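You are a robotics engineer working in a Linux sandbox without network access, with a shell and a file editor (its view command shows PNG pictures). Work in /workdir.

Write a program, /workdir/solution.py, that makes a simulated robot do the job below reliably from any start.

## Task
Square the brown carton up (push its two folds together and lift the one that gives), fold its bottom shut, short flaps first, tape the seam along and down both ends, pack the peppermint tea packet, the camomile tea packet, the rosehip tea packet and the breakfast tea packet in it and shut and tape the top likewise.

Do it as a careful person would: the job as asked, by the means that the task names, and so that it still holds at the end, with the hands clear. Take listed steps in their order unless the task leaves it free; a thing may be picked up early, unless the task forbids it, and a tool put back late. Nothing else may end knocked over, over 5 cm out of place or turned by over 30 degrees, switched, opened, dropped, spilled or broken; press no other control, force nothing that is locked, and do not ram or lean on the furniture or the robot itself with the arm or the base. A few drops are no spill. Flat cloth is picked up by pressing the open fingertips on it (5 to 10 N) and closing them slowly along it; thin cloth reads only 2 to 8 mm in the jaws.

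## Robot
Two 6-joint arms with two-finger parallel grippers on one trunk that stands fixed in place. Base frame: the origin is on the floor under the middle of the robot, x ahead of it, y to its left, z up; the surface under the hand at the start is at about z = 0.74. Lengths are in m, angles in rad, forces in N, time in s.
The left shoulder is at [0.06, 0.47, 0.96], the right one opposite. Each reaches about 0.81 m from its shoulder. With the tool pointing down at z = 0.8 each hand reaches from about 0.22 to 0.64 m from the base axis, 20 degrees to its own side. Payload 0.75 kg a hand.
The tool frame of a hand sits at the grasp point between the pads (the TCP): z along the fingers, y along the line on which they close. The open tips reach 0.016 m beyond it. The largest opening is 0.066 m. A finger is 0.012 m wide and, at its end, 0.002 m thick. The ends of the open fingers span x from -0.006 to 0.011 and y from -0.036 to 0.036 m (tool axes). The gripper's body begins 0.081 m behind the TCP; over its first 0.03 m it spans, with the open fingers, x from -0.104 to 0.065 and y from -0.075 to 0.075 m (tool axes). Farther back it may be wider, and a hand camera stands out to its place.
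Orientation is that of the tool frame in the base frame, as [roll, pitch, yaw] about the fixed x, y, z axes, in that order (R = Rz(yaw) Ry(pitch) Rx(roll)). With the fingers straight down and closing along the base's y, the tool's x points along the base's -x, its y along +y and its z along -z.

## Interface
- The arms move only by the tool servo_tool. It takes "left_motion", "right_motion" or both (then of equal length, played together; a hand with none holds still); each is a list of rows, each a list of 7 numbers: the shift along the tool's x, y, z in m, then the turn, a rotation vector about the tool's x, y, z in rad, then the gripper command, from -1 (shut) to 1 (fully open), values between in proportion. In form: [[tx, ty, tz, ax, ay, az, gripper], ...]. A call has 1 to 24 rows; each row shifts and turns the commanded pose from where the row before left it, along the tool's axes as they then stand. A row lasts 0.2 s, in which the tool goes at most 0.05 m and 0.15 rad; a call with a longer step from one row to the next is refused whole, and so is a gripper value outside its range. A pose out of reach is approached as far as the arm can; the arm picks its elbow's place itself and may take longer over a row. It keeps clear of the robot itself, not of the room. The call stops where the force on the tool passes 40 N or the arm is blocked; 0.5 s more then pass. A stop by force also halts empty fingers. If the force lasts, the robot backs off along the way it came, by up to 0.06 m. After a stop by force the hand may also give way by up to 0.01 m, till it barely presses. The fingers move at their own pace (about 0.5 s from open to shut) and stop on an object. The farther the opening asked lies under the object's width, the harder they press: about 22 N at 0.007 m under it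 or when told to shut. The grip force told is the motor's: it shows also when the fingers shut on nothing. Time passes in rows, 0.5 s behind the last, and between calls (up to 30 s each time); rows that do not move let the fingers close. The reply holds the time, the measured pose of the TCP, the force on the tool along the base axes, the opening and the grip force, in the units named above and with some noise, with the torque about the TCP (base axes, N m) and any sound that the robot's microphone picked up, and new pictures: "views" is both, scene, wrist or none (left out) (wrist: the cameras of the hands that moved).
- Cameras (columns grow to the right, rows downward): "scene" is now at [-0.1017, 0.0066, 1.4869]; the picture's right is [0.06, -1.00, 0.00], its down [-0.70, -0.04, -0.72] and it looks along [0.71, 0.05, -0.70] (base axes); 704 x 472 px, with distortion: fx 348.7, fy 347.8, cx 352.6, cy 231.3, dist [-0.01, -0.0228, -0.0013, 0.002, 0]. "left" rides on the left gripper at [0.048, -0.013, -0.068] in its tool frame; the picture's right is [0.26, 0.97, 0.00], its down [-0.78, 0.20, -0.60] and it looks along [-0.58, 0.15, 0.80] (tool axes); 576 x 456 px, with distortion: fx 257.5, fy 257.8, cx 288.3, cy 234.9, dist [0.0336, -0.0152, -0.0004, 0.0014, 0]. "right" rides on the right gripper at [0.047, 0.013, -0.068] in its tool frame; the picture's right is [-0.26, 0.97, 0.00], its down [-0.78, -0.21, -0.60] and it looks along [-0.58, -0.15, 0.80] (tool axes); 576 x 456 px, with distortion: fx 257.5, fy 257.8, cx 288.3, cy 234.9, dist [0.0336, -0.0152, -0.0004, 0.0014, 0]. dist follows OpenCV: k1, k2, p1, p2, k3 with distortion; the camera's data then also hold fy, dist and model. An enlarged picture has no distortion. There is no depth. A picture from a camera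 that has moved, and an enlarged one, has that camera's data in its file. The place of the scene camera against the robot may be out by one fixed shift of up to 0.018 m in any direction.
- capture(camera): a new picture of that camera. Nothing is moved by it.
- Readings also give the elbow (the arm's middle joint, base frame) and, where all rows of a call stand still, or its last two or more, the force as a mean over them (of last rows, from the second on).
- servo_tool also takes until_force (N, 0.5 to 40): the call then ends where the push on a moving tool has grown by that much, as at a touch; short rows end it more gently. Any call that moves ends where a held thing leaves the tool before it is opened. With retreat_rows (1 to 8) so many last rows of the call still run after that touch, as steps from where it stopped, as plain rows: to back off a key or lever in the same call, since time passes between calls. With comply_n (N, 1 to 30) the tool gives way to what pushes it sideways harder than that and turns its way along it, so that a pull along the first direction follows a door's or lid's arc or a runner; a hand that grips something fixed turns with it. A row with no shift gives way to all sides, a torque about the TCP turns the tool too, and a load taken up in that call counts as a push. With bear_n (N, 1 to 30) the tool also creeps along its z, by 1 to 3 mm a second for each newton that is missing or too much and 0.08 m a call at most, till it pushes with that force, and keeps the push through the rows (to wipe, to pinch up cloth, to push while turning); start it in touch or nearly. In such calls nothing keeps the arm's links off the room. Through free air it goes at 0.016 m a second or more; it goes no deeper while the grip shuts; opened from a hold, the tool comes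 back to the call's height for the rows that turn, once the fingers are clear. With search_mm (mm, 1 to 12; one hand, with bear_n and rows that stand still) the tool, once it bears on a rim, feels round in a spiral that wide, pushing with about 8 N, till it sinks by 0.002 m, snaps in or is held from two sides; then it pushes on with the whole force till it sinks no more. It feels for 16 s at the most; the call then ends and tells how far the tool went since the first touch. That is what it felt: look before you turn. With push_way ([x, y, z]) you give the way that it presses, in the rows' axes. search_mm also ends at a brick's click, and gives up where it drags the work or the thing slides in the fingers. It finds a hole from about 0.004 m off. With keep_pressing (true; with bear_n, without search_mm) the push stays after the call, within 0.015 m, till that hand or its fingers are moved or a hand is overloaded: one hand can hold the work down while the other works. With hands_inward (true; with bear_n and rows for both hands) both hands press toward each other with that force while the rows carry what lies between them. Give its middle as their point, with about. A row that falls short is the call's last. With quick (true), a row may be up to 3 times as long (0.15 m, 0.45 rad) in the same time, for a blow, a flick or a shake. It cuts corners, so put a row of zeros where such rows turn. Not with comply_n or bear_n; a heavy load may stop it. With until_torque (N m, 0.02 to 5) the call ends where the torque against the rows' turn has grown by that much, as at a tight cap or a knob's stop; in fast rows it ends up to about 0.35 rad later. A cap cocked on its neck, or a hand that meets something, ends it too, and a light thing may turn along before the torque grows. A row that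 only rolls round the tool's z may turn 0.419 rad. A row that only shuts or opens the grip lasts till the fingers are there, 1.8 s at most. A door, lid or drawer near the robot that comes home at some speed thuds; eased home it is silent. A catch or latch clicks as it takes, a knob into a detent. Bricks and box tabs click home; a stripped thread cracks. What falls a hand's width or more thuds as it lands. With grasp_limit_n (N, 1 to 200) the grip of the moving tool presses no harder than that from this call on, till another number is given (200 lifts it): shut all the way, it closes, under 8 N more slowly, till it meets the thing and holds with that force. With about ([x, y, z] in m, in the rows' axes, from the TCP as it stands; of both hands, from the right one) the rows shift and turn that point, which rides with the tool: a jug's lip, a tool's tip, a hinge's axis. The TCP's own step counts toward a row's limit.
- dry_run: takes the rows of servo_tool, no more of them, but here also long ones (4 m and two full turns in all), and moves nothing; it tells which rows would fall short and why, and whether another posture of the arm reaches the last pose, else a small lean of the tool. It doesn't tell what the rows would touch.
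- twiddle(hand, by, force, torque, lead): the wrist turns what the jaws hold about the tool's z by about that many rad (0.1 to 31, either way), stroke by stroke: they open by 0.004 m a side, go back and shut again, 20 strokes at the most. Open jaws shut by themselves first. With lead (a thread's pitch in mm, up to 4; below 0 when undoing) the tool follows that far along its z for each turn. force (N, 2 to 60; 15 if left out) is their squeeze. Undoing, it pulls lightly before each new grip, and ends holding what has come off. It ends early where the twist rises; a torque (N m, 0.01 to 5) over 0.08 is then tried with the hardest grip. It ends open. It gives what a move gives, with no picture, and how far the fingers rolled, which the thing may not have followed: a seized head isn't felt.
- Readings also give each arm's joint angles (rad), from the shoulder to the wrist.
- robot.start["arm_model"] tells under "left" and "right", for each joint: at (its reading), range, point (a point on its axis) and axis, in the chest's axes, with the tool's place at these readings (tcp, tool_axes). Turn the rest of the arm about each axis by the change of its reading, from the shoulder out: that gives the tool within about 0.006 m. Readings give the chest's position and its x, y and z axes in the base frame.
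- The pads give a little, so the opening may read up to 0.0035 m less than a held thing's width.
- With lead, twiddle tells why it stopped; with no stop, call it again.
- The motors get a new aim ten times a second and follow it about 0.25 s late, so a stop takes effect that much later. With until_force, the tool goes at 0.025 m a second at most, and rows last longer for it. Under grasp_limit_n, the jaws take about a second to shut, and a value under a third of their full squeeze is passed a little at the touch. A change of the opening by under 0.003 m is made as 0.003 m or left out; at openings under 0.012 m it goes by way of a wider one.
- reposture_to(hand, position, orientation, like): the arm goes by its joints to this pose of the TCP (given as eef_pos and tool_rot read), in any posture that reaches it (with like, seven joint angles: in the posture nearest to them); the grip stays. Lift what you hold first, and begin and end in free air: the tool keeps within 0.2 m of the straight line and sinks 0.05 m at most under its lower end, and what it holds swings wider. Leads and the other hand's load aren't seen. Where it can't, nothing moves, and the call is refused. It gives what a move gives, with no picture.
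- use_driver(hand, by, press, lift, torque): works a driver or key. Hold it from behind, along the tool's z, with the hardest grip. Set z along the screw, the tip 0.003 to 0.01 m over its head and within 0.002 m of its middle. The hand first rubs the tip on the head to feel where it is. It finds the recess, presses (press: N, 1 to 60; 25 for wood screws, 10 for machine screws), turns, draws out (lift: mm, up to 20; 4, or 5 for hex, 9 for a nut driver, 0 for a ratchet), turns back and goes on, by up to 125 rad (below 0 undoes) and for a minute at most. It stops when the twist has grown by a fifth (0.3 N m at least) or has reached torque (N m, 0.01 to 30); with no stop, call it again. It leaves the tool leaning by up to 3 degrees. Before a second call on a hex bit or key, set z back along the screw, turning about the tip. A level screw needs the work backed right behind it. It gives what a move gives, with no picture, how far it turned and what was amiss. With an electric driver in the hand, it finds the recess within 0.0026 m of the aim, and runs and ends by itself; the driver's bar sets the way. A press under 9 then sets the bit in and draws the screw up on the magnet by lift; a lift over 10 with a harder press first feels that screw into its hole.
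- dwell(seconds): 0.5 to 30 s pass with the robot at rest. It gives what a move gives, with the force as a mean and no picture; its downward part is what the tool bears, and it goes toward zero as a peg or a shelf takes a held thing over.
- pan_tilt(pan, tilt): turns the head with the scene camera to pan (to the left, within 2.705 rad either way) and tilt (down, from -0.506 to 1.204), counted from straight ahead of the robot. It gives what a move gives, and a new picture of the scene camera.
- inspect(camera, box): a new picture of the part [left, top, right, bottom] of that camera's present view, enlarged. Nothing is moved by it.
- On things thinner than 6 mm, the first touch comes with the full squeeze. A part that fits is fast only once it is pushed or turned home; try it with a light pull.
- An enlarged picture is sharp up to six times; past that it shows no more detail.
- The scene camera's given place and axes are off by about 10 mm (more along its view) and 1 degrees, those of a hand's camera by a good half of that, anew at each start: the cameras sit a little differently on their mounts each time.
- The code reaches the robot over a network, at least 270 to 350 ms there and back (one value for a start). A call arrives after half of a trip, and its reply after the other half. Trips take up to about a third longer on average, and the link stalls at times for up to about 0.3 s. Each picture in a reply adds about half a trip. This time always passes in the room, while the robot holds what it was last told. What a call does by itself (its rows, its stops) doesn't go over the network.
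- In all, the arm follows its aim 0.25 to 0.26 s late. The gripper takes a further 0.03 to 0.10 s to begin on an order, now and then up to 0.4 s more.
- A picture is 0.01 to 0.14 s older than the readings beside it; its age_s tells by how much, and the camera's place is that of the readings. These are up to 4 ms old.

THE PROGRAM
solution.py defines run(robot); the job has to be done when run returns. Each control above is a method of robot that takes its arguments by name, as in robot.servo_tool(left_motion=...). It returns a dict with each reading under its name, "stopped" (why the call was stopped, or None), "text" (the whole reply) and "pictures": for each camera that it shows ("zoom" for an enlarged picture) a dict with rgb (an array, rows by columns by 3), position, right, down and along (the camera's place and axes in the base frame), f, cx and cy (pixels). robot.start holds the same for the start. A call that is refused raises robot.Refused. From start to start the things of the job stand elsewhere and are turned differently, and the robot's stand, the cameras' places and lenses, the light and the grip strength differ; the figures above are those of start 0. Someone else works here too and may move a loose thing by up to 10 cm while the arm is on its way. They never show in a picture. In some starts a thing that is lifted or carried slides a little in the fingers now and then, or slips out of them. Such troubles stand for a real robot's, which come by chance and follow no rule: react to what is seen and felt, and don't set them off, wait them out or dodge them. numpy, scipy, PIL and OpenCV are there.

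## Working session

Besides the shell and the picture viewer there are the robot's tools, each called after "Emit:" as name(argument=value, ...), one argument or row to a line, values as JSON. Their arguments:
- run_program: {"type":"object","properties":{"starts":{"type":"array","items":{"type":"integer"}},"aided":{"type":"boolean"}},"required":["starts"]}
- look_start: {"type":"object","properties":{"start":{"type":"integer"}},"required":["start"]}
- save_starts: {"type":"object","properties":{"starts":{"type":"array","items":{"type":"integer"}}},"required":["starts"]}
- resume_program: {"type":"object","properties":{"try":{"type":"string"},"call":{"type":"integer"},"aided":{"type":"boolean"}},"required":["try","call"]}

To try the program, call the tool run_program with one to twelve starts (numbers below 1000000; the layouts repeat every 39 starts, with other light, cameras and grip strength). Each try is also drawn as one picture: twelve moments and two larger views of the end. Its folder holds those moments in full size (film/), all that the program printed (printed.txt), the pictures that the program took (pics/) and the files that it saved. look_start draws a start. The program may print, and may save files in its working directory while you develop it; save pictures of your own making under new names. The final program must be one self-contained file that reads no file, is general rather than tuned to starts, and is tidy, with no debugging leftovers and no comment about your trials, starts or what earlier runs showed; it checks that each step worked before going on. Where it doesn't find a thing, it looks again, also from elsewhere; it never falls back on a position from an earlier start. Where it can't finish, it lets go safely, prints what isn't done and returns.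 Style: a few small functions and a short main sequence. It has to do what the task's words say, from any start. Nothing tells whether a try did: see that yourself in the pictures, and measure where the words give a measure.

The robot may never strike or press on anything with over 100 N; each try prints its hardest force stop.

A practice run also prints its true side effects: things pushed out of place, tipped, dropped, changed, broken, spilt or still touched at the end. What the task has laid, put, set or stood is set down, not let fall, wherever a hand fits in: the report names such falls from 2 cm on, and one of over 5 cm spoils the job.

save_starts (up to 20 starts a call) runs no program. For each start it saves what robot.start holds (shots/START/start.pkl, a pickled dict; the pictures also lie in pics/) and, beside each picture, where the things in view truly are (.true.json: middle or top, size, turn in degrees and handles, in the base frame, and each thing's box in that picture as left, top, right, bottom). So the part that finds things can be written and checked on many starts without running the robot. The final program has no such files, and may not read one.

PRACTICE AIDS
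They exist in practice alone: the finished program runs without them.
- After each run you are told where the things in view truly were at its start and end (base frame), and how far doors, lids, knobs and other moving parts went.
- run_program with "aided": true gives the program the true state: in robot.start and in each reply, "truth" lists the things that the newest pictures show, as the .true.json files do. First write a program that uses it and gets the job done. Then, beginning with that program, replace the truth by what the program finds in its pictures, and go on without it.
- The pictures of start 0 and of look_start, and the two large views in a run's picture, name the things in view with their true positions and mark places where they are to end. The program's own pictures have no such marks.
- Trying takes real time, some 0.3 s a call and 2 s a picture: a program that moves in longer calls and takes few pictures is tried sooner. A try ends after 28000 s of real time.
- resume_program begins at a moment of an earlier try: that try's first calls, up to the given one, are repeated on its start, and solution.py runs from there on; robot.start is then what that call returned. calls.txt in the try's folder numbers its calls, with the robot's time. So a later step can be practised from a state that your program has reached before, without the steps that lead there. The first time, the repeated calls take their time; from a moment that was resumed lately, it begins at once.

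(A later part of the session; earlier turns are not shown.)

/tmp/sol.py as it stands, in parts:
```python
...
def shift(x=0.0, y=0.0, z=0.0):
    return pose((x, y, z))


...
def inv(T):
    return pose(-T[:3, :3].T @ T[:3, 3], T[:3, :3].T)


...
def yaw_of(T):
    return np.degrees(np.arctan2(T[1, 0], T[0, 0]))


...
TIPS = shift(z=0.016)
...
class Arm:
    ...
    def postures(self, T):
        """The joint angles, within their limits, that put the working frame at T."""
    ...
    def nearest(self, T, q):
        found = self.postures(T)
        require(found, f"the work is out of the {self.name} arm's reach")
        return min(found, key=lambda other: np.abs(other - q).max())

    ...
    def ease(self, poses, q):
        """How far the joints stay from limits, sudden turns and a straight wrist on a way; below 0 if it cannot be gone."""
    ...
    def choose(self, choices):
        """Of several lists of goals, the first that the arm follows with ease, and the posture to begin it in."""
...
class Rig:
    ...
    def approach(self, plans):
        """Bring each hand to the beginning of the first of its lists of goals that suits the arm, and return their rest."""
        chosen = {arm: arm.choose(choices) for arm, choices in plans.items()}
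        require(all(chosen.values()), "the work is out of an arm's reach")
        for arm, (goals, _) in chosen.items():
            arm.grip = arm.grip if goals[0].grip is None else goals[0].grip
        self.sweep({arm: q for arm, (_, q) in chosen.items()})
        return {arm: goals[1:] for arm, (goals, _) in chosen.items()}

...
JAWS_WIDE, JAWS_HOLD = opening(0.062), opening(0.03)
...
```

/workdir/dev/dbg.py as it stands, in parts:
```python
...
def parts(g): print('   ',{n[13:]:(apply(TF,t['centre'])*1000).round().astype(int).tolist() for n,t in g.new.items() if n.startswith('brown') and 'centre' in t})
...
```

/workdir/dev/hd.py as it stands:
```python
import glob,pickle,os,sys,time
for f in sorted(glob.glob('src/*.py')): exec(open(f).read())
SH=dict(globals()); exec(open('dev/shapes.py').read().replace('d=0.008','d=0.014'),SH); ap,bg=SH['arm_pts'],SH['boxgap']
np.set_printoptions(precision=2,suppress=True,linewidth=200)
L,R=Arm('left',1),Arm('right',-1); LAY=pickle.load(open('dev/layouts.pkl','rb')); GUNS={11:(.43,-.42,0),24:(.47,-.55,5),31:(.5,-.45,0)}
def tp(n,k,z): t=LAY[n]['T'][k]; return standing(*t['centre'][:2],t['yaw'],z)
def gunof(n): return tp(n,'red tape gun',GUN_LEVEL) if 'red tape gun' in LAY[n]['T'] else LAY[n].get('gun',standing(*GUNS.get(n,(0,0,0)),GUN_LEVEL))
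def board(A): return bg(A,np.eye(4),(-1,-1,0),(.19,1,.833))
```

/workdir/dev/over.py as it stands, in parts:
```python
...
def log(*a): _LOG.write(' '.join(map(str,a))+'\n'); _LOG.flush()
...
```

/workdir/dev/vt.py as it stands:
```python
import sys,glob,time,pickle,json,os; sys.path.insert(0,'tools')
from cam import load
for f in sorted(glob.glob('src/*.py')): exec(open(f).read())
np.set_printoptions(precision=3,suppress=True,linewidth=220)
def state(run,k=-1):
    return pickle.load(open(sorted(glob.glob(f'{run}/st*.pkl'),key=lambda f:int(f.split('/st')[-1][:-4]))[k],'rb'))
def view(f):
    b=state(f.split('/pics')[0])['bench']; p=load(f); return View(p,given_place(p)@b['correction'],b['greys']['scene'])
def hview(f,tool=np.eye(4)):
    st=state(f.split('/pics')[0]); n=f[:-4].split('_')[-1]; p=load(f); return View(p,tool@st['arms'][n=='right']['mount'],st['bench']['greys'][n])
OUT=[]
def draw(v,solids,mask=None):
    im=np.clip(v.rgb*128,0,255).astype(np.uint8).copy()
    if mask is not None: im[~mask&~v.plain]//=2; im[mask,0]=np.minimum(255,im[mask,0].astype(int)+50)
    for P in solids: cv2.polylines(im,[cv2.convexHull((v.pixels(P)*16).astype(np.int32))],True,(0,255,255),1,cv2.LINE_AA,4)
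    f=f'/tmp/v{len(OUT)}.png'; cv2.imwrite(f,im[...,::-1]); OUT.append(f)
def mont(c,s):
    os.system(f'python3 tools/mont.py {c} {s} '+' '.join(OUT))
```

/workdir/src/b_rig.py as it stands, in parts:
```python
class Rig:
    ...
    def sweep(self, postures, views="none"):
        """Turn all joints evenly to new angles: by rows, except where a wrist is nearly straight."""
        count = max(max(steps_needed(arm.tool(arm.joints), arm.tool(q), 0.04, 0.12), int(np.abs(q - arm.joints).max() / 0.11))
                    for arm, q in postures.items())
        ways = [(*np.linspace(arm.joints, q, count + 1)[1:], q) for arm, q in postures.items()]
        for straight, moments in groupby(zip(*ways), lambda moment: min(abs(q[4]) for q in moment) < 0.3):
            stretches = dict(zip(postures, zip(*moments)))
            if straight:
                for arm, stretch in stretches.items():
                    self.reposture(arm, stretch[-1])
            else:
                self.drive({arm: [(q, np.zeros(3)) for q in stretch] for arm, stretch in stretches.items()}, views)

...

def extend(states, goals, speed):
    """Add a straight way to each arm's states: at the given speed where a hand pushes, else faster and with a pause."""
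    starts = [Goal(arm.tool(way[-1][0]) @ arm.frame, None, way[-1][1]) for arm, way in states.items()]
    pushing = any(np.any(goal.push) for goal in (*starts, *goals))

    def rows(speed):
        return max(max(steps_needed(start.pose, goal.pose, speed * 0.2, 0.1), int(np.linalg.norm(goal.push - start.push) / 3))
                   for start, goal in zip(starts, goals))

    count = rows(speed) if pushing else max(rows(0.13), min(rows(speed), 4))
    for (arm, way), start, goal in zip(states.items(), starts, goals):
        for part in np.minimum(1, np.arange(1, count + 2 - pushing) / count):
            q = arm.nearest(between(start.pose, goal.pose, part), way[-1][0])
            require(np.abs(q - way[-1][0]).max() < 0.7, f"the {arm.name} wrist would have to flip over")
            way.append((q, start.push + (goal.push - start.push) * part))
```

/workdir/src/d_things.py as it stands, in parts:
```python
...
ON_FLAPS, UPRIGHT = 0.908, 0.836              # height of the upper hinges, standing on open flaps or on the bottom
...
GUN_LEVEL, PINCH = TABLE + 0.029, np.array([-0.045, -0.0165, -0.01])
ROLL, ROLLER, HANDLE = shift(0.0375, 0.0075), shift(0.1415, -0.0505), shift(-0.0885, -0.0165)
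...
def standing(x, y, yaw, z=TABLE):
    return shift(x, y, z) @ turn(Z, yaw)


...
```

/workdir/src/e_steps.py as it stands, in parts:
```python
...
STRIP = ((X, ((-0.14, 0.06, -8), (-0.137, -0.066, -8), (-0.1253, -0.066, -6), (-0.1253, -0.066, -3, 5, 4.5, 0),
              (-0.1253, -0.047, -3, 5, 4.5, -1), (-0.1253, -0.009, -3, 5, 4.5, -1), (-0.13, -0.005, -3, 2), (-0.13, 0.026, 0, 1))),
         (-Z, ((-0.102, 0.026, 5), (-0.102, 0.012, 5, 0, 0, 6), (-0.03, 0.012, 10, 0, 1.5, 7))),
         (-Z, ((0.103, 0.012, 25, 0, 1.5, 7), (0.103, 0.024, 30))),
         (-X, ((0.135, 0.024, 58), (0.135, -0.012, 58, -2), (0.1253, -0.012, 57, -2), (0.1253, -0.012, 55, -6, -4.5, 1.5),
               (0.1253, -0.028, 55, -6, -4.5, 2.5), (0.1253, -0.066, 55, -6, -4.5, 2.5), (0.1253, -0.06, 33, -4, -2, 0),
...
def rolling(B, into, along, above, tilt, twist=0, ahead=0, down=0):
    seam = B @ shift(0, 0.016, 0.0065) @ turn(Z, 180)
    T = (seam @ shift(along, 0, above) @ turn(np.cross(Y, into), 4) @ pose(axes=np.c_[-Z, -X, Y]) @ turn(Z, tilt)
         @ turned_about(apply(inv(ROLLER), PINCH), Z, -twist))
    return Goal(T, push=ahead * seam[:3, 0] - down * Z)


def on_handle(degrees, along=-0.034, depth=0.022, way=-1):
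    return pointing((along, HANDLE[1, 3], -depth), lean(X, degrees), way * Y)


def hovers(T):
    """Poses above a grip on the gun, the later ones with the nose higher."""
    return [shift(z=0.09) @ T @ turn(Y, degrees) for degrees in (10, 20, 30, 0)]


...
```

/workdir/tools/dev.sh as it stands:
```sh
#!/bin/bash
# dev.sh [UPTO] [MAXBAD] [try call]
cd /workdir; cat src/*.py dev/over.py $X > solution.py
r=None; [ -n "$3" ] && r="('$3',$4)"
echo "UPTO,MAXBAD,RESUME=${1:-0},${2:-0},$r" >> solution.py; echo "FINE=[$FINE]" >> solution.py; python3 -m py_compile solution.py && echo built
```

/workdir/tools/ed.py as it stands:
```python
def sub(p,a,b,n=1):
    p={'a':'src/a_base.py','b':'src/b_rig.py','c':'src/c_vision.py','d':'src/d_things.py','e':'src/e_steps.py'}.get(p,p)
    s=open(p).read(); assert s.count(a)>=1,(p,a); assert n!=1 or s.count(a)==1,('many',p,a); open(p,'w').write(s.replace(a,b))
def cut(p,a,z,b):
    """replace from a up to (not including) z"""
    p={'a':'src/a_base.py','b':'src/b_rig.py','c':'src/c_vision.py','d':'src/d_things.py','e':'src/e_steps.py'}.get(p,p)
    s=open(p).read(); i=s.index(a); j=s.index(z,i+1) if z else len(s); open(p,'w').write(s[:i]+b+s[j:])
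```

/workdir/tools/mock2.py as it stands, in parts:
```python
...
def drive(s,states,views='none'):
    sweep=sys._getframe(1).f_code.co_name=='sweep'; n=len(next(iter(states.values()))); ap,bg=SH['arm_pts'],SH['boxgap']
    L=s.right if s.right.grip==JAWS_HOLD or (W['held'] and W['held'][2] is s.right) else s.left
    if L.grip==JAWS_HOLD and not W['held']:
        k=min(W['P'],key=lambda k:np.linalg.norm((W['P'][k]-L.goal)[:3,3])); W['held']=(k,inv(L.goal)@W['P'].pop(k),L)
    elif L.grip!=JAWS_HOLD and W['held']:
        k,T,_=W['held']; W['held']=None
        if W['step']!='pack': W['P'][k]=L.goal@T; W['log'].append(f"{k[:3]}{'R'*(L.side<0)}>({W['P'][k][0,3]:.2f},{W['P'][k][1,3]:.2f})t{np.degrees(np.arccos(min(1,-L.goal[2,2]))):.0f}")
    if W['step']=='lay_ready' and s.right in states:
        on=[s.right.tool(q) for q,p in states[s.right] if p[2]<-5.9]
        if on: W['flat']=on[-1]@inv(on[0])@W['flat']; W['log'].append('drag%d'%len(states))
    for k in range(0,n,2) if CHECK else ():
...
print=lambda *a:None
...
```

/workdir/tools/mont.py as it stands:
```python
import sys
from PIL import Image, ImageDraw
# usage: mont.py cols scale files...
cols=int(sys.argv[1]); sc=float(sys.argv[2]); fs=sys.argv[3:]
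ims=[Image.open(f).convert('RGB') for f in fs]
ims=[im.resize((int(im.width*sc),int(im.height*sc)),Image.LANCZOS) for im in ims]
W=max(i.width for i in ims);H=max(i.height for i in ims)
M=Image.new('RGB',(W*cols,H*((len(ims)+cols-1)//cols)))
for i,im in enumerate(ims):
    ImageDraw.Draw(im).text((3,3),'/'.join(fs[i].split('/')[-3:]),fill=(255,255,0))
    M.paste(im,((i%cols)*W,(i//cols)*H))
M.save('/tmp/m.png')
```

```bash
cd /workdir && python3 - <<'E'
exec(open('tools/ed.py').read())
m='tools/mock2.py'
sub(m,"    if L.grip==JAWS_HOLD and not W['held']:","    if L.grip==JAWS_HOLD and not W['held'] and W['P']:")
E
cat > tools/m.sh <<'E'
#!/bin/bash
# only layouts with findings, at most ~2500 chars; full output in /tmp/mock.txt
cd /workdir; python3 tools/mock2.py "$@" > /tmp/mock.txt 2>&1
python3 - <<'P'
import re
t=open('/tmp/mock.txt').read(); out=''
for b in re.split(r'\n(?=\d+ t=)',t):
    l=b.strip().split('\n')
    if len(l)>1: out+=l[0].split()[0]+': '+' '.join(x.strip() for x in l[1:]).replace("the work is out of an arm's reach",'reach')[:400]+'\n'
print(out[:2500])
P
E
tools/m.sh; sed -n '859p;1178p' /tmp/sol.py
```

```text
2: lay_rea:l_board=8@859 seal:r_leaf=2@1191
5: seal:r_box=-6@1178
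15: lay_rea:l_board=10@859 seal:r_leaf=7@1203
17: lay_rea:l_board=10@859
22: lay_rea:r_board=6@898 seal:r_leaf=10@1203
34: lay_rea:l_board=9@859

            rig.go(arm, *pick_packet(rig, bench, name, arm, [way]))
    rig.move(rig.approach({arm: [[above, shift(z=0.006) @ T] for above in hovers(T)]}), tolerance=0.025)
```

```bash
cd /workdir && cat > /tmp/s1.py <<'E'
exec(open('dev/hd.py').read())
for G in (standing(.49,-.52,3,GUN_LEVEL),standing(.41,-.4,27,GUN_LEVEL),standing(.55,-.47,-14,GUN_LEVEL),standing(.6,-.49,18,GUN_LEVEL),standing(.5,-.61,34,GUN_LEVEL)):
    T=G@on_handle(38); print(G[:2,3],round(yaw_of(G)),R.postures(T),R.choose([[a,T,a] for a in hovers(T)])[1])
R.frame=TIPS@inv(on_handle(49,-.038,.019))@ROLLER
for h in (ON_FLAPS,UPRIGHT):
  for x,yaw in ((.38,-35),(.43,-38)):
    B=standing(x,-.12,yaw,h); parts=[rolling(B,into,*row) for into,rows in STRIP for row in rows]; aside=shift(-.03,-.15,.02)
    g,q=R.choose([[aside@parts[0].pose,*parts,aside@parts[-1].pose]]); Q=[q]
    for k in g: Q.append(R.nearest(k.pose,Q[-1]))
    print(h,x,'%.2f'%R.ease([k.pose for k in g],q),q,Q[-1])
E
python3 /tmp/s1.py
```

```text
[ 0.49 -0.52] 3 [array([-0.28,  0.45,  2.38,  2.59,  0.39,  0.26]), array([-0.28,  0.45,  2.38, -0.56, -0.39, -2.88])] [-0.31  0.16  2.49  2.41  0.41  0.43]
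[ 0.41 -0.4 ] 27 [array([-0.1 ,  0.39,  2.62,  2.46,  0.55,  0.14]), array([-0.1 ,  0.39,  2.62, -0.68, -0.55, -3.  ])] [-0.18  0.04  2.71  2.14  0.56  0.46]
[ 0.55 -0.47] -14 [array([ 0.08,  0.52,  2.19, -2.39,  0.29, -0.47]), array([ 0.08,  0.52,  2.19,  0.75, -0.29,  2.67])] [ 0.1   0.27  2.3   0.84 -0.35  2.57]
[ 0.6  -0.49] 18 [array([-0.22,  0.64,  1.9 ,  1.55,  0.32,  1.16]), array([-0.22,  0.64,  1.9 , -1.59, -0.32, -1.99])] [-0.26  0.42  2.01 -1.48 -0.42 -2.08]
[ 0.5  -0.61] 34 [array([-0.67,  0.64,  1.9 ,  1.11,  0.72,  0.96]), array([-0.67,  0.64,  1.9 , -2.03, -0.72, -2.18])] [-0.74  0.46  1.94  1.15  0.91  0.98]
0.908 0.38 0.36 [-0.03  0.18  1.11  0.63  1.48 -0.81] [ 0.33 -0.22  1.52  0.46  1.29 -0.7 ]
0.908 0.43 0.33 [-0.04  0.35  0.85  0.61  1.52 -0.73] [ 0.29 -0.08  1.37  0.45  1.29 -0.69]
0.836 0.38 0.25 [-0.03  0.14  1.41  0.66  1.27 -0.97] [ 0.33 -0.26  1.8   0.5   1.07 -0.82]
0.836 0.43 0.29 [-0.04  0.28  1.21  0.64  1.29 -0.89] [ 0.29 -0.12  1.66  0.5   1.07 -0.81]
```

```bash
cd /workdir && python3 - <<'E'
exec(open('tools/ed.py').read())
sub('b','''        ways = [(*np.linspace(arm.joints, q, count + 1)[1:], q) for arm, q in postures.items()]
''','''        ways = [(*arch(arm.joints, q, count), q) for arm, q in postures.items()]
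''')
sub('b','"""Turn all joints evenly to new angles:','"""Turn all joints to new angles:')
sub('b','''def extend(''','''def arch(start, end, count):
    """Even steps between two postures, with the upper arm raised on the way the more, the farther the wrist turns."""
    steps = np.linspace(start, end, count + 1)
    steps[:, 1] -= 0.1 * min(np.abs(end - start)[3:].sum(), 3.5) * np.sin(np.linspace(0, np.pi, count + 1))
    return steps[1:]


def extend(''')
E
tools/m.sh
```

```text
2: lay_rea:l_board=8@866
15: lay_rea:l_board=10@866 seal:r_leaf=7@1210
17: lay_rea:l_board=10@866
22: lay_rea:r_board=6@905 seal:r_leaf=10@1210
34: lay_rea:l_board=9@866
```

```bash
cd /workdir && tools/dev.sh 0 0; cat > tools/s.sh <<'E'
#!/bin/bash
# s.sh [runno] : one-line summary per start + unusual lines
cd /workdir; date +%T; n=${1:-$(ls runs | cut -d_ -f1 | sort -n | tail -1)}
for d in runs/${n}_*; do echo "## $d $(grep '^===' $d/log.txt | tail -1)"; grep -E 'BAD|SWEEP|TROUBLE|Trouble|PRINT|Error|>>' $d/log.txt | grep -vE "heard: (rip|snap|, )*'\]" | cut -c1-${W:-150} | tail -${N:-6}; done
E
chmod +x tools/s.sh
```

```text
built
```

Emit:
run_program(
  starts=[22,32,44,13,26,60],
  aided=true,
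)

```text
start 22: the program ran to its end; ended at 419 s after 157 calls; force stops 0; side effects: tea carton back bottom is still touched; tape gun is still touched; tea carton front bottom is still touched; picture: runs/061_start22/film.png
truly, at the start (base frame, m): peppermint tea packet middle [0.249, 0.084, 0.759], turned 2.0 degrees; brown carton inside top [0.219, -0.098, 0.818], turned -90.0 degrees; camomile tea packet middle [0.251, 0.255, 0.759], turned 141.0 degrees; rosehip tea packet middle [0.437, 0.133, 0.759], turned 136.0 degrees; breakfast tea packet middle [0.418, 0.271, 0.759], turned 152.0 degrees; brown carton left top flap middle [0.343, -0.062, 0.748], turned to 0.0 degrees (shut 90.0, open 0.0); brown carton front top flap middle [0.347, -0.098, 0.742], turned to 0.0 degrees (shut 90.0, open 0.0); brown carton left wall middle [0.261, -0.063, 0.748], turned to 2.0 degrees (shut 90.0, open 0.0); brown carton back top flap middle [0.348, -0.247, 0.751], turned to 0.0 degrees (shut 90.0, open 0.0); brown carton back wall middle [0.261, -0.248, 0.751], turned to 178.0 degrees (shut 90.0, open 0.0); brown carton back bottom flap middle [0.175, -0.248, 0.751], turned to 0.0 degrees (shut 90.0, open 0.0); leaflet middle [0.655, -0.117, 0.873], turned -88.0 degrees
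truly, at the end (base frame, m): brown carton middle [0.425, -0.059, 0.864], turned 140.0 degrees; peppermint tea packet middle [0.333, 0.323, 0.759], turned -135.0 degrees; brown carton inside top [0.376, -0.118, 0.906], turned 140.0 degrees; camomile tea packet middle [0.251, 0.255, 0.759], turned 141.0 degrees; rosehip tea packet middle [0.439, 0.371, 0.759], turned -91.0 degrees; breakfast tea packet middle [0.418, 0.271, 0.759], turned 152.0 degrees; brown carton right bottom flap middle [0.316, -0.069, 0.908], turned to 90.0 degrees (shut 90.0, open 0.0); brown carton right wall middle [0.288, -0.043, 0.864], turned to 87.4 degrees (shut 90.0, open 0.0); red tape gun middle [0.518, -0.393, 1.134], turned 140.0 degrees; brown carton back bottom flap middle [0.346, -0.143, 0.912], turned to 90.3 degrees (shut 90.0, open 0.0); brown carton front bottom flap middle [0.401, -0.088, 0.913], turned to 88.2 degrees (shut 90.0, open 0.0); brown carton back wall middle [0.321, -0.172, 0.864], turned to 92.6 degrees (shut 90.0, open 0.0); brown carton right top flap middle [0.288, -0.043, 0.781], turned to -0.0 degrees (shut 90.0, open 0.0); brown carton left bottom flap middle [0.43, -0.162, 0.908], turned to 90.0 degrees (shut 90.0, open 0.0); brown carton back top flap middle [0.32, -0.173, 0.778], turned to -1.6 degrees (shut 90.0, open 0.0); brown carton left wall middle [0.458, -0.188, 0.864], turned to 87.4 degrees (shut 90.0, open 0.0)
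truly, parts that move: brown carton left top flap turns from 90 (shut) to 0 (open) degrees: 0 at the start, 0 to 0 on the way, 0 at the end; brown carton front top flap turns from 90 (shut) to 0 (open) degrees: 0 at the start, -0.2 to 4.7 on the way, 2.5 at the end; brown carton left wall turns from 90 (shut) to 0 (open) degrees: 2 at the start, 2 to 135 on the way, 87.4 at the end; brown carton back top flap turns from 90 (shut) to 0 (open) degrees: 0 at the start, -2.6 to 1.4 on the way, -1.6 at the end; brown carton back wall turns from 90 (shut) to 0 (open) degrees: 178 at the start, 45 to 178 on the way, 92.6 at the end; brown carton back bottom flap turns from 90 (shut) to 0 (open) degrees: 0 at the start, -1.5 to 90.3 on the way, 90.3 at the end; brown carton left bottom flap turns from 90 (shut) to 0 (open) degrees: 0 at the start, 0 to 100 on the way, 90 at the end; brown carton front bottom flap turns from 90 (shut) to 0 (open) degrees: 0 at the start, -1.5 to 90.4 on the way, 88.2 at the end

start 32: the program ran to its end; ended at 162 s after 59 calls; force stops 0; side effects: packet breakfast is still touched; picture: runs/061_start32/film.png
truly, at the start (base frame, m): brown carton middle [0.401, -0.256, 0.742], turned -57.0 degrees; peppermint tea packet middle [0.418, 0.265, 0.759], turned -159.0 degrees; brown carton inside top [0.366, -0.278, 0.818], turned -57.0 degrees; camomile tea packet middle [0.366, 0.036, 0.759], turned 27.0 degrees; rosehip tea packet middle [0.496, -0.003, 0.759], turned 45.0 degrees; breakfast tea packet middle [0.613, -0.09, 0.759], turned 30.0 degrees; brown carton back wall middle [0.482, -0.382, 0.751], turned to 178.0 degrees (shut 90.0, open 0.0); brown carton back bottom flap middle [0.41, -0.428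, 0.751], turned to 0.0 degrees (shut 90.0, open 0.0); brown carton left wall middle [0.382, -0.226, 0.748], turned to 2.0 degrees (shut 90.0, open 0.0); brown carton front bottom flap middle [0.328, -0.302, 0.742], turned to 0.0 degrees (shut 90.0, open 0.0); brown carton left bottom flap middle [0.313, -0.271, 0.748], turned to 0.0 degrees (shut 90.0, open 0.0); brown carton back top flap middle [0.555, -0.335, 0.751], turned to 0.0 degrees (shut 90.0, open 0.0); brown carton front top flap middle [0.474, -0.209, 0.742], turned to 0.0 degrees (shut 90.0, open 0.0); brown carton left top flap middle [0.451, -0.181, 0.748], turned to 0.0 degrees (shut 90.0, open 0.0); red tape gun middle [0.539, -0.555, 0.769], turned 25.0 degrees
truly, at the end (base frame, m): brown carton middle [0.401, -0.256, 0.742], turned -57.0 degrees; peppermint tea packet middle [0.418, 0.265, 0.759], turned -159.0 degrees; brown carton inside top [0.366, -0.278, 0.818], turned -57.0 degrees; camomile tea packet middle [0.311, 0.194, 0.759], turned -89.0 degrees; rosehip tea packet middle [0.461, 0.172, 0.759], turned 93.0 degrees; breakfast tea packet middle [0.616, -0.137, 0.759], turned 28.0 degrees; brown carton left top flap middle [0.451, -0.181, 0.748], turned to 0.0 degrees (shut 90.0, open 0.0); brown carton front top flap middle [0.474, -0.209, 0.742], turned to 0.0 degrees (shut 90.0, open 0.0); leaflet middle [0.823, -0.127, 0.873], turned -93.0 degrees; brown carton back top flap middle [0.555, -0.335, 0.751], turned to 0.0 degrees (shut 90.0, open 0.0); brown carton left wall middle [0.382, -0.226, 0.748], turned to 2.0 degrees (shut 90.0, open 0.0); brown carton back wall middle [0.482, -0.382, 0.751], turned to 178.0 degrees (shut 90.0, open 0.0); brown carton left bottom flap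 middle [0.313, -0.271, 0.748], turned to 0.0 degrees (shut 90.0, open 0.0); brown carton front bottom flap middle [0.328, -0.302, 0.742], turned to 0.0 degrees (shut 90.0, open 0.0); brown carton back bottom flap middle [0.41, -0.428, 0.751], turned to 0.0 degrees (shut 90.0, open 0.0); red tape gun middle [0.539, -0.555, 0.769], turned 25.0 degrees
truly, parts that move: brown carton back wall turns from 90 (shut) to 0 (open) degrees: 178 at the start, 178 to 178 on the way, 178 at the end; brown carton back bottom flap turns from 90 (shut) to 0 (open) degrees: 0 at the start, 0 to 0 on the way, 0 at the end; brown carton left wall turns from 90 (shut) to 0 (open) degrees: 2 at the start, 2 to 2 on the way, 2 at the end; brown carton front bottom flap turns from 90 (shut) to 0 (open) degrees: 0 at the start, 0 to 0 on the way, 0 at the end; brown carton left bottom flap turns from 90 (shut) to 0 (open) degrees: 0 at the start, 0 to 0 on the way, 0 at the end; brown carton back top flap turns from 90 (shut) to 0 (open) degrees: 0 at the start, 0 to 0 on the way, 0 at the end; brown carton front top flap turns from 90 (shut) to 0 (open) degrees: 0 at the start, 0 to 0 on the way, 0 at the end; brown carton left top flap turns from 90 (shut) to 0 (open) degrees: 0 at the start, 0 to 0 on the way, 0 at the end

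start 44: the program ran to its end; ended at 513 s after 195 calls; force stops 0; side effects: tape gun is still touched; picture: runs/061_start44/film.png
truly, at the start (base frame, m): brown carton middle [0.383, -0.083, 0.742], turned -3.0 degrees; peppermint tea packet middle [0.292, 0.18, 0.759], turned -120.0 degrees; brown carton inside top [0.381, -0.125, 0.818], turned -3.0 degrees; camomile tea packet middle [0.42, 0.395, 0.759], turned -38.0 degrees; rosehip tea packet middle [0.413, 0.156, 0.759], turned 14.0 degrees; breakfast tea packet middle [0.58, 0.198, 0.759], turned 91.0 degrees; brown carton left wall middle [0.348, -0.081, 0.748], turned to 2.0 degrees (shut 90.0, open 0.0); brown carton left top flap middle [0.352, 0.001, 0.748], turned to 0.0 degrees (shut 90.0, open 0.0); brown carton left bottom flap middle [0.344, -0.164, 0.748], turned to 0.0 degrees (shut 90.0, open 0.0); brown carton front top flap middle [0.387, 0.003, 0.742], turned to 0.0 degrees (shut 90.0, open 0.0); brown carton front bottom flap middle [0.379, -0.169, 0.742], turned to 0.0 degrees (shut 90.0, open 0.0); brown carton back wall middle [0.533, -0.09, 0.751], turned to 178.0 degrees (shut 90.0, open 0.0); brown carton back top flap middle [0.537, -0.004, 0.751], turned to 0.0 degrees (shut 90.0, open 0.0); brown carton back bottom flap middle [0.529, -0.176, 0.751], turned to 0.0 degrees (shut 90.0, open 0.0); brown carton right top flap middle [0.572, -0.009, 0.744], turned to -0.0 degrees (shut 90.0, open 0.0)
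truly, at the end (base frame, m): brown carton middle [0.431, -0.058, 0.864], turned 140.0 degrees; peppermint tea packet middle [0.377, 0.449, 0.759], turned 90.0 degrees; camomile tea packet middle [0.301, 0.345, 0.759], turned 91.0 degrees; rosehip tea packet middle [0.453, 0.462, 0.759], turned -90.0 degrees; breakfast tea packet middle [0.58, 0.198, 0.759], turned 91.0 degrees; red tape gun middle [0.48, -0.489, 1.155], turned -42.0 degrees; brown carton left bottom flap middle [0.44, -0.168, 0.909], turned to 88.7 degrees (shut 90.0, open 0.0); brown carton back bottom flap middle [0.357, -0.157, 0.935], turned to 52.8 degrees (shut 90.0, open 0.0); brown carton left wall middle [0.47, -0.191, 0.864], turned to 92.2 degrees (shut 90.0, open 0.0); brown carton back wall middle [0.337, -0.181, 0.864], turned to 87.8 degrees (shut 90.0, open 0.0); brown carton front bottom flap middle [0.411, -0.082, 0.935], turned to 52.6 degrees (shut 90.0, open 0.0); brown carton left top flap middle [0.47, -0.191, 0.782], turned to 0.0 degrees (shut 90.0, open 0.0)
truly, parts that move: brown carton left wall turns from 90 (shut) to 0 (open) degrees: 2 at the start, 2 to 135 on the way, 92.2 at the end; brown carton left top flap turns from 90 (shut) to 0 (open) degrees: 0 at the start, 0 to 0 on the way, 0 at the end; brown carton left bottom flap turns from 90 (shut) to 0 (open) degrees: 0 at the start, 0 to 101.5 on the way, 88.7 at the end; brown carton front top flap turns from 90 (shut) to 0 (open) degrees: 0 at the start, -0.7 to 5.5 on the way, 0.5 at the end; brown carton front bottom flap turns from 90 (shut) to 0 (open) degrees: 0 at the start, -1.5 to 90.6 on the way, 52.6 at the end; brown carton back wall turns from 90 (shut) to 0 (open) degrees: 178 at the start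, 45 to 178 on the way, 87.8 at the end; brown carton back top flap turns from 90 (shut) to 0 (open) degrees: 0 at the start, -2.7 to 1.9 on the way, 0.7 at the end; brown carton back bottom flap turns from 90 (shut) to 0 (open) degrees: 0 at the start, -1.5 to 90.3 on the way, 52.8 at the end

start 13: the program ran to its end; ended at 289 s after 114 calls; force stops 0; side effects: none; picture: runs/061_start13/film.png
truly, at the start (base frame, m): brown carton middle [0.403, -0.193, 0.742], turned -118.0 degrees; peppermint tea packet middle [0.236, -0.035, 0.759], turned -79.0 degrees; brown carton inside top [0.365, -0.173, 0.818], turned -118.0 degrees; camomile tea packet middle [0.303, 0.117, 0.759], turned -74.0 degrees; rosehip tea packet middle [0.432, 0.059, 0.759], turned -105.0 degrees; breakfast tea packet middle [0.572, 0.086, 0.759], turned -20.0 degrees; brown carton back top flap middle [0.409, -0.366, 0.751], turned to 0.0 degrees (shut 90.0, open 0.0); brown carton back wall middle [0.333, -0.325, 0.751], turned to 178.0 degrees (shut 90.0, open 0.0); brown carton front top flap middle [0.479, -0.233, 0.742], turned to 0.0 degrees (shut 90.0, open 0.0); brown carton left top flap middle [0.492, -0.2, 0.748], turned to 0.0 degrees (shut 90.0, open 0.0); brown carton left wall middle [0.419, -0.162, 0.748], turned to 2.0 degrees (shut 90.0, open 0.0); brown carton back bottom flap middle [0.256, -0.285, 0.751], turned to 0.0 degrees (shut 90.0, open 0.0); brown carton front bottom flap middle [0.326, -0.152, 0.742], turned to 0.0 degrees (shut 90.0, open 0.0); brown carton left bottom flap middle [0.346, -0.123, 0.748], turned to 0.0 degrees (shut 90.0, open 0.0); leaflet middle [0.717, -0.232, 0.873], turned -86.0 degrees; red tape gun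 middle [0.49, -0.6, 0.769], turned 7.0 degrees
truly, at the end (base frame, m): brown carton middle [0.39, -0.146, 0.742], turned -93.0 degrees; peppermint tea packet middle [0.418, 0.266, 0.759], turned -90.0 degrees; brown carton inside top [0.348, -0.144, 0.818], turned -93.0 degrees; camomile tea packet middle [0.269, 0.25, 0.759], turned 90.0 degrees; rosehip tea packet middle [0.329, 0.142, 0.759], turned 90.0 degrees; breakfast tea packet middle [0.345, 0.26, 0.759], turned -90.0 degrees; brown carton back bottom flap middle [0.298, -0.266, 0.829], turned to 0.0 degrees (shut 90.0, open 0.0); brown carton right bottom flap middle [0.3, -0.315, 0.784], turned to 0.0 degrees (shut 90.0, open 0.0); brown carton right wall middle [0.382, -0.319, 0.784], turned to 33.9 degrees (shut 90.0, open 0.0); brown carton back wall middle [0.384, -0.27, 0.829], turned to 146.1 degrees (shut 90.0, open 0.0); red tape gun middle [0.49, -0.6, 0.769], turned 7.0 degrees; brown carton right top flap middle [0.464, -0.322, 0.784], turned to -0.0 degrees (shut 90.0, open 0.0); brown carton back top flap middle [0.47, -0.274, 0.829], turned to 0.0 degrees (shut 90.0, open 0.0)
truly, parts that move: brown carton back top flap turns from 90 (shut) to 0 (open) degrees: 0 at the start, 0 to 0 on the way, 0 at the end; brown carton back wall turns from 90 (shut) to 0 (open) degrees: 178 at the start, 94.7 to 178 on the way, 146.1 at the end; brown carton front top flap turns from 90 (shut) to 0 (open) degrees: 0 at the start, 0 to 0.1 on the way, 0.1 at the end; brown carton left top flap turns from 90 (shut) to 0 (open) degrees: 0 at the start, 0 to 0 on the way, 0 at the end; brown carton left wall turns from 90 (shut) to 0 (open) degrees: 2 at the start, 2 to 85.3 on the way, 33.9 at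 the end; brown carton back bottom flap turns from 90 (shut) to 0 (open) degrees: 0 at the start, 0 to 0 on the way, 0 at the end; brown carton front bottom flap turns from 90 (shut) to 0 (open) degrees: 0 at the start, 0 to 0.1 on the way, 0.1 at the end; brown carton left bottom flap turns from 90 (shut) to 0 (open) degrees: 0 at the start, 0 to 0 on the way, 0 at the end

start 26: the program ran to its end; ended at 115 s after 41 calls; force stops 0; side effects: packet rosehip is still touched; picture: runs/061_start26/film.png
truly, at the start (base frame, m): peppermint tea packet middle [0.485, 0.069, 0.759], turned 3.0 degrees; brown carton inside top [0.443, -0.082, 0.818], turned -108.0 degrees; camomile tea packet middle [0.406, 0.237, 0.759], turned 84.0 degrees; rosehip tea packet middle [0.691, 0.243, 0.759], turned -32.0 degrees; breakfast tea packet middle [0.583, 0.193, 0.759], turned -86.0 degrees; brown carton left bottom flap middle [0.415, -0.036, 0.748], turned to 0.0 degrees (shut 90.0, open 0.0); brown carton front bottom flap middle [0.4, -0.068, 0.742], turned to 0.0 degrees (shut 90.0, open 0.0); brown carton back bottom flap middle [0.355, -0.211, 0.751], turned to 0.0 degrees (shut 90.0, open 0.0); brown carton left wall middle [0.493, -0.061, 0.748], turned to 2.0 degrees (shut 90.0, open 0.0); brown carton back wall middle [0.437, -0.237, 0.751], turned to 178.0 degrees (shut 90.0, open 0.0); brown carton left top flap middle [0.572, -0.086, 0.748], turned to 0.0 degrees (shut 90.0, open 0.0); brown carton front top flap middle [0.565, -0.121, 0.742], turned to 0.0 degrees (shut 90.0, open 0.0); brown carton back top flap middle [0.519, -0.263, 0.751], turned to 0.0 degrees (shut 90.0, open 0.0)
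truly, at the end (base frame, m): brown carton middle [0.483, -0.094, 0.742], turned -108.0 degrees; peppermint tea packet middle [0.485, 0.069, 0.759], turned 3.0 degrees; brown carton inside top [0.443, -0.082, 0.818], turned -108.0 degrees; camomile tea packet middle [0.406, 0.237, 0.759], turned 84.0 degrees; rosehip tea packet middle [0.417, 0.351, 0.759], turned 88.0 degrees; breakfast tea packet middle [0.583, 0.193, 0.759], turned -86.0 degrees; brown carton left bottom flap middle [0.415, -0.036, 0.748], turned to 0.0 degrees (shut 90.0, open 0.0); brown carton front bottom flap middle [0.4, -0.068, 0.742], turned to 0.0 degrees (shut 90.0, open 0.0); brown carton left wall middle [0.493, -0.061, 0.748], turned to 2.0 degrees (shut 90.0, open 0.0); red tape gun middle [0.524, -0.461, 0.769], turned 13.0 degrees; brown carton left top flap middle [0.572, -0.086, 0.748], turned to 0.0 degrees (shut 90.0, open 0.0)
truly, parts that move: brown carton left bottom flap turns from 90 (shut) to 0 (open) degrees: 0 at the start, 0 to 0 on the way, 0 at the end; brown carton front bottom flap turns from 90 (shut) to 0 (open) degrees: 0 at the start, 0 to 0 on the way, 0 at the end; brown carton back bottom flap turns from 90 (shut) to 0 (open) degrees: 0 at the start, 0 to 0 on the way, 0 at the end; brown carton left wall turns from 90 (shut) to 0 (open) degrees: 2 at the start, 2 to 2 on the way, 2 at the end; brown carton back wall turns from 90 (shut) to 0 (open) degrees: 178 at the start, 178 to 178 on the way, 178 at the end; brown carton left top flap turns from 90 (shut) to 0 (open) degrees: 0 at the start, 0 to 0 on the way, 0 at the end; brown carton front top flap turns from 90 (shut) to 0 (open) degrees: 0 at the start, 0 to 0 on the way, 0 at the end; brown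 carton back top flap turns from 90 (shut) to 0 (open) degrees: 0 at the start, 0 to 0 on the way, 0 at the end

start 60: the program ran to its end; ended at 420 s after 159 calls; force stops 0; side effects: tea carton back bottom is still touched; tape gun is still touched; tea carton front bottom is still touched; picture: runs/061_start60/film.png
truly, at the start (base frame, m): brown carton middle [0.421, -0.065, 0.742], turned -90.0 degrees; peppermint tea packet middle [0.513, 0.145, 0.759], turned 112.0 degrees; brown carton inside top [0.379, -0.066, 0.818], turned -90.0 degrees; camomile tea packet middle [0.391, 0.203, 0.759], turned 142.0 degrees; rosehip tea packet middle [0.612, 0.119, 0.759], turned -65.0 degrees; breakfast tea packet middle [0.517, 0.277, 0.759], turned -174.0 degrees; brown carton front bottom flap middle [0.335, -0.066, 0.742], turned to 0.0 degrees (shut 90.0, open 0.0); brown carton left bottom flap middle [0.338, -0.031, 0.748], turned to 0.0 degrees (shut 90.0, open 0.0); brown carton back bottom flap middle [0.336, -0.216, 0.751], turned to 0.0 degrees (shut 90.0, open 0.0); brown carton left wall middle [0.421, -0.03, 0.748], turned to 2.0 degrees (shut 90.0, open 0.0); brown carton back wall middle [0.422, -0.215, 0.751], turned to 178.0 degrees (shut 90.0, open 0.0); brown carton left top flap middle [0.503, -0.029, 0.748], turned to 0.0 degrees (shut 90.0, open 0.0); brown carton front top flap middle [0.507, -0.064, 0.742], turned to 0.0 degrees (shut 90.0, open 0.0); brown carton back top flap middle [0.509, -0.214, 0.751], turned to 0.0 degrees (shut 90.0, open 0.0)
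truly, at the end (base frame, m): brown carton middle [0.44, -0.057, 0.864], turned 142.0 degrees; peppermint tea packet middle [0.401, 0.414, 0.759], turned -89.0 degrees; brown carton inside top [0.392, -0.117, 0.906], turned 142.0 degrees; camomile tea packet middle [0.341, 0.313, 0.759], turned -89.0 degrees; rosehip tea packet middle [0.477, 0.417, 0.759], turned 91.0 degrees; breakfast tea packet middle [0.517, 0.277, 0.759], turned -174.0 degrees; brown carton right bottom flap middle [0.331, -0.071, 0.908], turned to 90.0 degrees (shut 90.0, open 0.0); brown carton right wall middle [0.302, -0.046, 0.864], turned to 87.4 degrees (shut 90.0, open 0.0); red tape gun middle [0.541, -0.469, 0.859], turned -14.0 degrees; brown carton back bottom flap middle [0.363, -0.144, 0.912], turned to 90.3 degrees (shut 90.0, open 0.0); brown carton front bottom flap middle [0.416, -0.087, 0.913], turned to 88.9 degrees (shut 90.0, open 0.0); brown carton back wall middle [0.339, -0.174, 0.864], turned to 92.6 degrees (shut 90.0, open 0.0); brown carton right top flap middle [0.302, -0.046, 0.781], turned to -0.0 degrees (shut 90.0, open 0.0); brown carton left bottom flap middle [0.448, -0.16, 0.908], turned to 90.0 degrees (shut 90.0, open 0.0); brown carton back top flap middle [0.34, -0.173, 0.778], turned to 1.7 degrees (shut 90.0, open 0.0); brown carton front top flap middle [0.44, -0.057, 0.778], turned to -0.8 degrees (shut 90.0, open 0.0)
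truly, parts that move: brown carton front bottom flap turns from 90 (shut) to 0 (open) degrees: 0 at the start, -1.5 to 90.5 on the way, 88.9 at the end; brown carton left bottom flap turns from 90 (shut) to 0 (open) degrees: 0 at the start, 0 to 98.6 on the way, 90 at the end; brown carton back bottom flap turns from 90 (shut) to 0 (open) degrees: 0 at the start, -1.5 to 90.3 on the way, 90.3 at the end; brown carton left wall turns from 90 (shut) to 0 (open) degrees: 2 at the start, 2 to 135 on the way, 87.4 at the end; brown carton back wall turns from 90 (shut) to 0 (open) degrees: 178 at the start, 45 to 178 on the way, 92.6 at the end; brown carton left top flap turns from 90 (shut) to 0 (open) degrees: 0 at the start, 0 to 0 on the way, 0 at the end; brown carton front top flap turns from 90 (shut) to 0 (open) degrees: 0 at the start, -1 to 1 on the way, -0.8 at the end; brown carton back top flap turns from 90 (shut) to 0 (open) degrees: 0 at the start, -0.1 to 1.8 on the way, 1.7 at the end
```

```bash
cd /workdir && tools/s.sh
```

```text
06:21:55
## runs/061_start13 === 4 square_up () call 87 t=224.1
TROUBLE at [1423, 956, 21]
Trouble('the carton has not stayed square')
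## runs/061_start22 === 8 seal (0.908,) call 115 t=302.4
[156] BAD sight (None, array([-0.003,  0.004, -0.168])) in=0.72 plain=0.04 ring=0.09 edge=62
TROUBLE at [1423, 1305, 1200, 1388, 761, 1395, 458, 21]
Trouble('a thing does not show in its shape')
## runs/061_start26 === 3 lay_ready () call 23 t=80.7
   [40] >> ['stopped in row 5 (left hand): the held thing left the tool; the commanded pose is now the measured one']
TROUBLE at [1423, 897, 866, 311, 1365, 321, 271, 1352, 240]
Trouble('a move was stopped: stopped in row 5 (left hand): the held thing left the tool; the commanded pose is now the measured one')
## runs/061_start32 === 3 lay_ready () call 23 t=83.2
TROUBLE at [1423, 897, 866, 846, 1365, 324, 21]
Trouble('the right hand is not where it was sent')
## runs/061_start44 === 8 seal (0.908,) call 137 t=345.3
[73] BAD sight (2, array([  0.426,  -0.032, -50.574])) in=0.98 plain=0.02 ring=0.00 edge=82
[194] L1215/1185 SWEEP right cross=True dq=[ 0.188 -0.497 -0.482  0.905  0.722  0.782] to [-0.1   -0.019  2.666 -1.203 -0.372 -2.389]
TROUBLE at [1423, 1305, 1215, 1185, 307, 1372, 288, 276, 1352, 234]
Trouble('reposture_to was refused: it found no way there; nothing moved')
## runs/061_start60 === 8 seal (0.908,) call 126 t=335.6
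[158] L1198 SWEEP right cross=True dq=[ 0.127  0.077  1.217  0.204 -1.804  3.339] to [-0.041  0.199  1.076  0.613  1.468 -0.769]
TROUBLE at [1423, 1305, 1198, 307, 1372, 288, 276, 1352, 234]
Trouble('reposture_to was refused: it found no way there; nothing moved')
```

```bash
cd /workdir
for s in 22 32 44 13 26 60; do stat -c '%y' runs/061_start$s/log.txt | cut -c12-19; done | tr '\n' ' '; stat -c '%y' solution.py; for a in "13 14" "26 9" "32 8" "44 26"; do set -- $a; echo "# $1"; tail -$2 runs/061_start$1/log.txt | grep -v -e TROUBLE -e Trouble -e END | cut -c1-150; done
```

```text
06:16:47 06:08:03 06:20:58 06:11:58 06:06:30 06:16:50 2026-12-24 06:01:04.099531511 +0000
# 13
[97] L944 l:394,-81,743 e=-1,-2,2 w=0 F=1,10,5 r:383,-453,770 e=1,-2,-1 w=8 F=3,-11,-3 | box 388,-191,746,-92.0,t2 bw174 lw6
[98] L944 l:395,-81,743 e=-0,-2,2 w=0 F=-4,25,6 r:382,-451,774 e=0,-1,1 w=7 F=1,-21,-1 | box 388,-191,742,-93.0,t0 bw167 lw13
[99] L944 l:395,-81,743 e=-0,-2,2 w=0 F=-1,14,3 r:383,-432,819 e=0,-2,-0 w=8 F=2,-13,2 | box 388,-191,742,-92.0,t0 bw148 lw32
[100] L944 l:395,-80,742 e=-1,-2,1 w=0 F=-1,9,4 r:384,-411,847 e=0,-2,0 w=10 F=4,-8,2 | box 388,-192,742,-93.0,t0 bw134 lw46
[101] L944 l:395,-80,742 e=-1,-2,1 w=0 F=-2,10,4 r:385,-379,871 e=0,-1,0 w=10 F=-1,-6,3 | box 388,-192,742,-93.0,t0 bw118 lw62
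[102] L944 l:395,-79,740 e=-1,-1,-1 w=0 F=-3,7,4 r:386,-350,883 e=0,-1,-1 w=10 F=-2,-5,4 | box 388,-192,742,-93.0,t0 bw107 lw73
[103] L944 l:395,-79,741 e=-1,-1,-0 w=0 F=-4,7,3 r:387,-320,889 e=0,-2,-1 w=10 F=-1,-2,3 | box 388,-192,742,-93.0,t0 bw95 lw85
[104] L950 l:398,-17,836 e=0,-0,-5 w=0 F=5,-6,-4 
[109] L952 r:390,-195,839 e=-1,-4,-4 w=10 F=-4,-2,2 | box 390,-146,742,-93.0,t0 bw146 lw34
[111] L953 r:386,-334,991 e=0,0,1 w=10 F=-0,0,-3 
[113] see lying_carton  394,-144,-93 38  box 390,-146,742,-93.0,t0 bw146
# 26
[31] see packet ('rosehip tea',) 690,248,151  true 691,243,-32.0 
[33] see packet ('breakfast tea',) 585,197,94  true 583,193,-86.0 
[37] L897/866/846 l:669,260,766 e=1,-0,3 w=46 F=-10,2,1 | lw2
[38] L897/866/848 l:667,261,812 e=-2,1,-6 w=46 F=1,0,-4 
   [40] >> ['stopped in row 5 (left hand): the held thing left the tool; the commanded pose is now the measured one']
[40] L897/866 l:410,330,782 e=0,0,0 w=31 F=-1,-1,5 
# 32
[49] L897/866/846 l:501,-18,766 e=-0,-4,7 w=50 F=-7,6,4 
[50] L897/866/848 l:497,-15,808 e=-4,-2,-6 w=48 F=2,-2,-3 
[53] L897/866 l:426,160,849 e=-3,-0,-1 w=62 F=4,-5,-3 
[55] see packet ('rosehip tea',) 469,163,91  true 461,172,93.0 
[58] L897/866/846 r:599,-107,780 e=4,6,17 w=62 F=-9,-6,10 
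# 44
[150] L1094 r:314,-202,1047 e=-1,-1,-1 w=66 F=4,5,2 | box 430,-61,864,140.0,t90 bt2 bw93 fb90 lb90 lw87 rb90 rw87
[155] L1095 r:429,-134,922 e=2,2,8 w=0 F=-6,-3,18 | box 434,-57,864,140.0,t90 bb82 bw93 fb90 ft4 lb90 lw87 rb90 rw87
[156] L1097 l:313,-83,915 e=-1,1,1 w=0 F=2,2,12 | box 435,-55,864,140.0,t90 bb90 bw93 fb90 ft6 lb90 lw87 rb90 rw87
[157] L1098 r:396,-218,1001 e=-1,0,-1 w=0 F=5,1,-1 | box 434,-57,864,140.0,t90 bb90 bt-3 bw93 fb88 ft4 lb90 lw87 rb90 rw87
[160] see carton  381,-120,-39 (90, 90, 90, 90)  box 433,-57,864,140.0,t90 bb90 bt-2 bw93 fb88 ft4 lb90 lw87 rb90 rw87
[161] see gun  405,-398,9  true 406,-396,9.0 
[168] L1195/1158/1149 r:375,-435,832 e=-2,-4,-1 w=43 F=-0,-0,-4 | bb90 bt-2 bw93 fb88 ft3 lb90 lw87
[170] see gun  408,-399,25  true 409,-396,25.0 
[175] L1195/1163 r:385,-429,746 e=1,-1,-1 w=22 F=-2,0,4 
[176] L1195/1166 r:384,-431,836 e=-0,-2,-1 w=22 F=5,-1,-9 
[179] held gun -7,0,9 [-0.  -9.2 -0. ] ('true c', '-0,-4,-2', 'h', '-1,-4,-3')
   [182] >> ['heard: rip, rip']
[182] L1210 r:490,-189,934 e=0,-3,-7 w=22 F=-0,0,-7 | box 432,-57,864,140.0,t90 bb90 bw93 fb88 ft2 lb90 rb90 rw87
[183] L1210 r:411,-123,929 e=-3,3,2 w=22 F=6,2,7 | box 432,-57,864,140.0,t90 bb90 bw93 fb90 ft2 lb90 rb90 rw87
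[184] L1208 l:398,-54,920 e=-1,2,2 w=0 F=-1,4,16 | box 432,-57,864,140.0,t90 bb53 bw92 fb90 lb90 lw88 rb90 rw88
   [185] >> ['heard: snap']
[186] L1210 r:313,-46,940 e=3,-3,1 w=22 F=0,-6,-6 | box 432,-57,864,140.0,t90 bb53 bw92 fb82 lb90 lw88 rb89 rw88
   [187] >> ['heard: rip']
   [189] >> ['heard: snap']
[189] L1210 r:392,-114,984 e=1,-6,-1 w=22 F=-6,-4,-8 | box 432,-58,864,140.0,t90 bb53 bw88 fb79 lb89 lw92 rb89 rw92
[190] L1212 r:362,-259,1002 e=1,-1,-3 w=22 F=5,3,-1 
[191] L1213 l:359,14,1018 e=0,0,0 w=0 F=5,-5,-1 | box 431,-58,864,140.0,t90 bb53 bw88 fb53 lb89 lw92 rb89 rw92
[194] L1215/1185 SWEEP right cross=True dq=[ 0.188 -0.497 -0.482  0.905  0.722  0.782] to [-0.1   -0.019  2.666 -1.203 -0.372 -2.389]
```

```bash
cd /workdir && for s in 32 13 22 44 60 26; do echo -n "$s: "; grep -E "see (packet|gun)" runs/061_start$s/log.txt | grep true | python3 -c "
import sys,re
for l in list(sys.stdin)[:7]:
    m=re.findall(r'(-?\d+),(-?\d+),(-?[\d.]+)',l); a,b=[[float(x) for x in k] for k in m]; print('(%d,%d:%+d,%+d)'%(b[0],b[1],a[0]-b[0],a[1]-b[1]),end=' ')
print()"; done; cat dev/cal_off.py; python3 tools/mont.py 3 0.7 runs/061_start22/fit156_bad.jpg runs/061_start44/fit179_ok.jpg $(ls runs/061_start32/pics/*zoom.png | tail -1)
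```

```text
32: (539,-555:-3,-7) (418,265:+6,-10) (366,36:+5,-9) (496,-3:+5,-10) (613,-90:+3,-12) (311,194:+9,-7) (461,172:+8,-9) 
13: (490,-600:+5,+4) (236,-35:+6,+0) (303,117:+6,+0) (432,59:+4,+1) (572,86:+3,+1) (269,250:+5,+0) (345,260:+4,+0) 
22: (335,-582:+5,+4) (249,84:+2,+1) (251,255:+2,+0) (437,133:+2,+2) (418,271:+0,+1) (439,371:+0,+1) (333,323:-1,-2) 
44: (406,-396:+0,-3) (292,180:+1,-5) (420,395:+2,-4) (413,156:-2,-6) (580,198:+1,-6) (301,345:+2,-4) (377,449:+2,-5) 
60: (546,-472:+6,-3) (513,145:+6,-4) (391,203:+6,-3) (612,119:+6,-4) (517,277:+5,-4) (341,313:+7,-3) (401,414:+8,-3) 
26: (524,-461:+6,+5) (485,69:-3,+4) (406,237:+0,+3) (691,243:-1,+5) (583,193:+2,+4) 
exec(open('dev/vt.py').read())
class Off(Rig):
    def __init__(s,d):
        s.left,s.right=s.arms=Arm('left',1),Arm('right',-1); s.reply=pickle.load(open(f'shots/{int(d.split("start")[1])}/start.pkl','rb'))
        s.F={k:sorted(glob.glob(f'{d}/pics/*_{k}.png'))[k!='zoom':] for k in('scene','zoom','left','right')}; s.adopt()
    def call(s,c,**k): n='zoom' if c=='inspect' else 'scene'; return dict(pictures={n:load(s.F[n].pop(0))})
    def reset(s): pass
    def sweep(s,P,views=None,**k):
        if not views: return
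        s.reply['pictures']=pics={a.name:load(s.F[a.name].pop(0)) for a in s.arms}
        for a in s.arms: s.reply[a.name+'_joint angles']=np.insert(a.nearest(given_place(pics[a.name])@inv(a.mount)@TIPS,P[a]),2,0)
_adjust=adjust; LAST={}
def adjust(eyes,s,e):
    t=time.time(); e,m=_adjust(eyes,s,e); LAST.update(s=s,e=e,eyes=eyes); return e,m
def cal(d):
    g=Off(d); eyes=Bench(g)
    try: calibrate(g,eyes)
    except Trouble as e: print(e)
    return g,eyes
```

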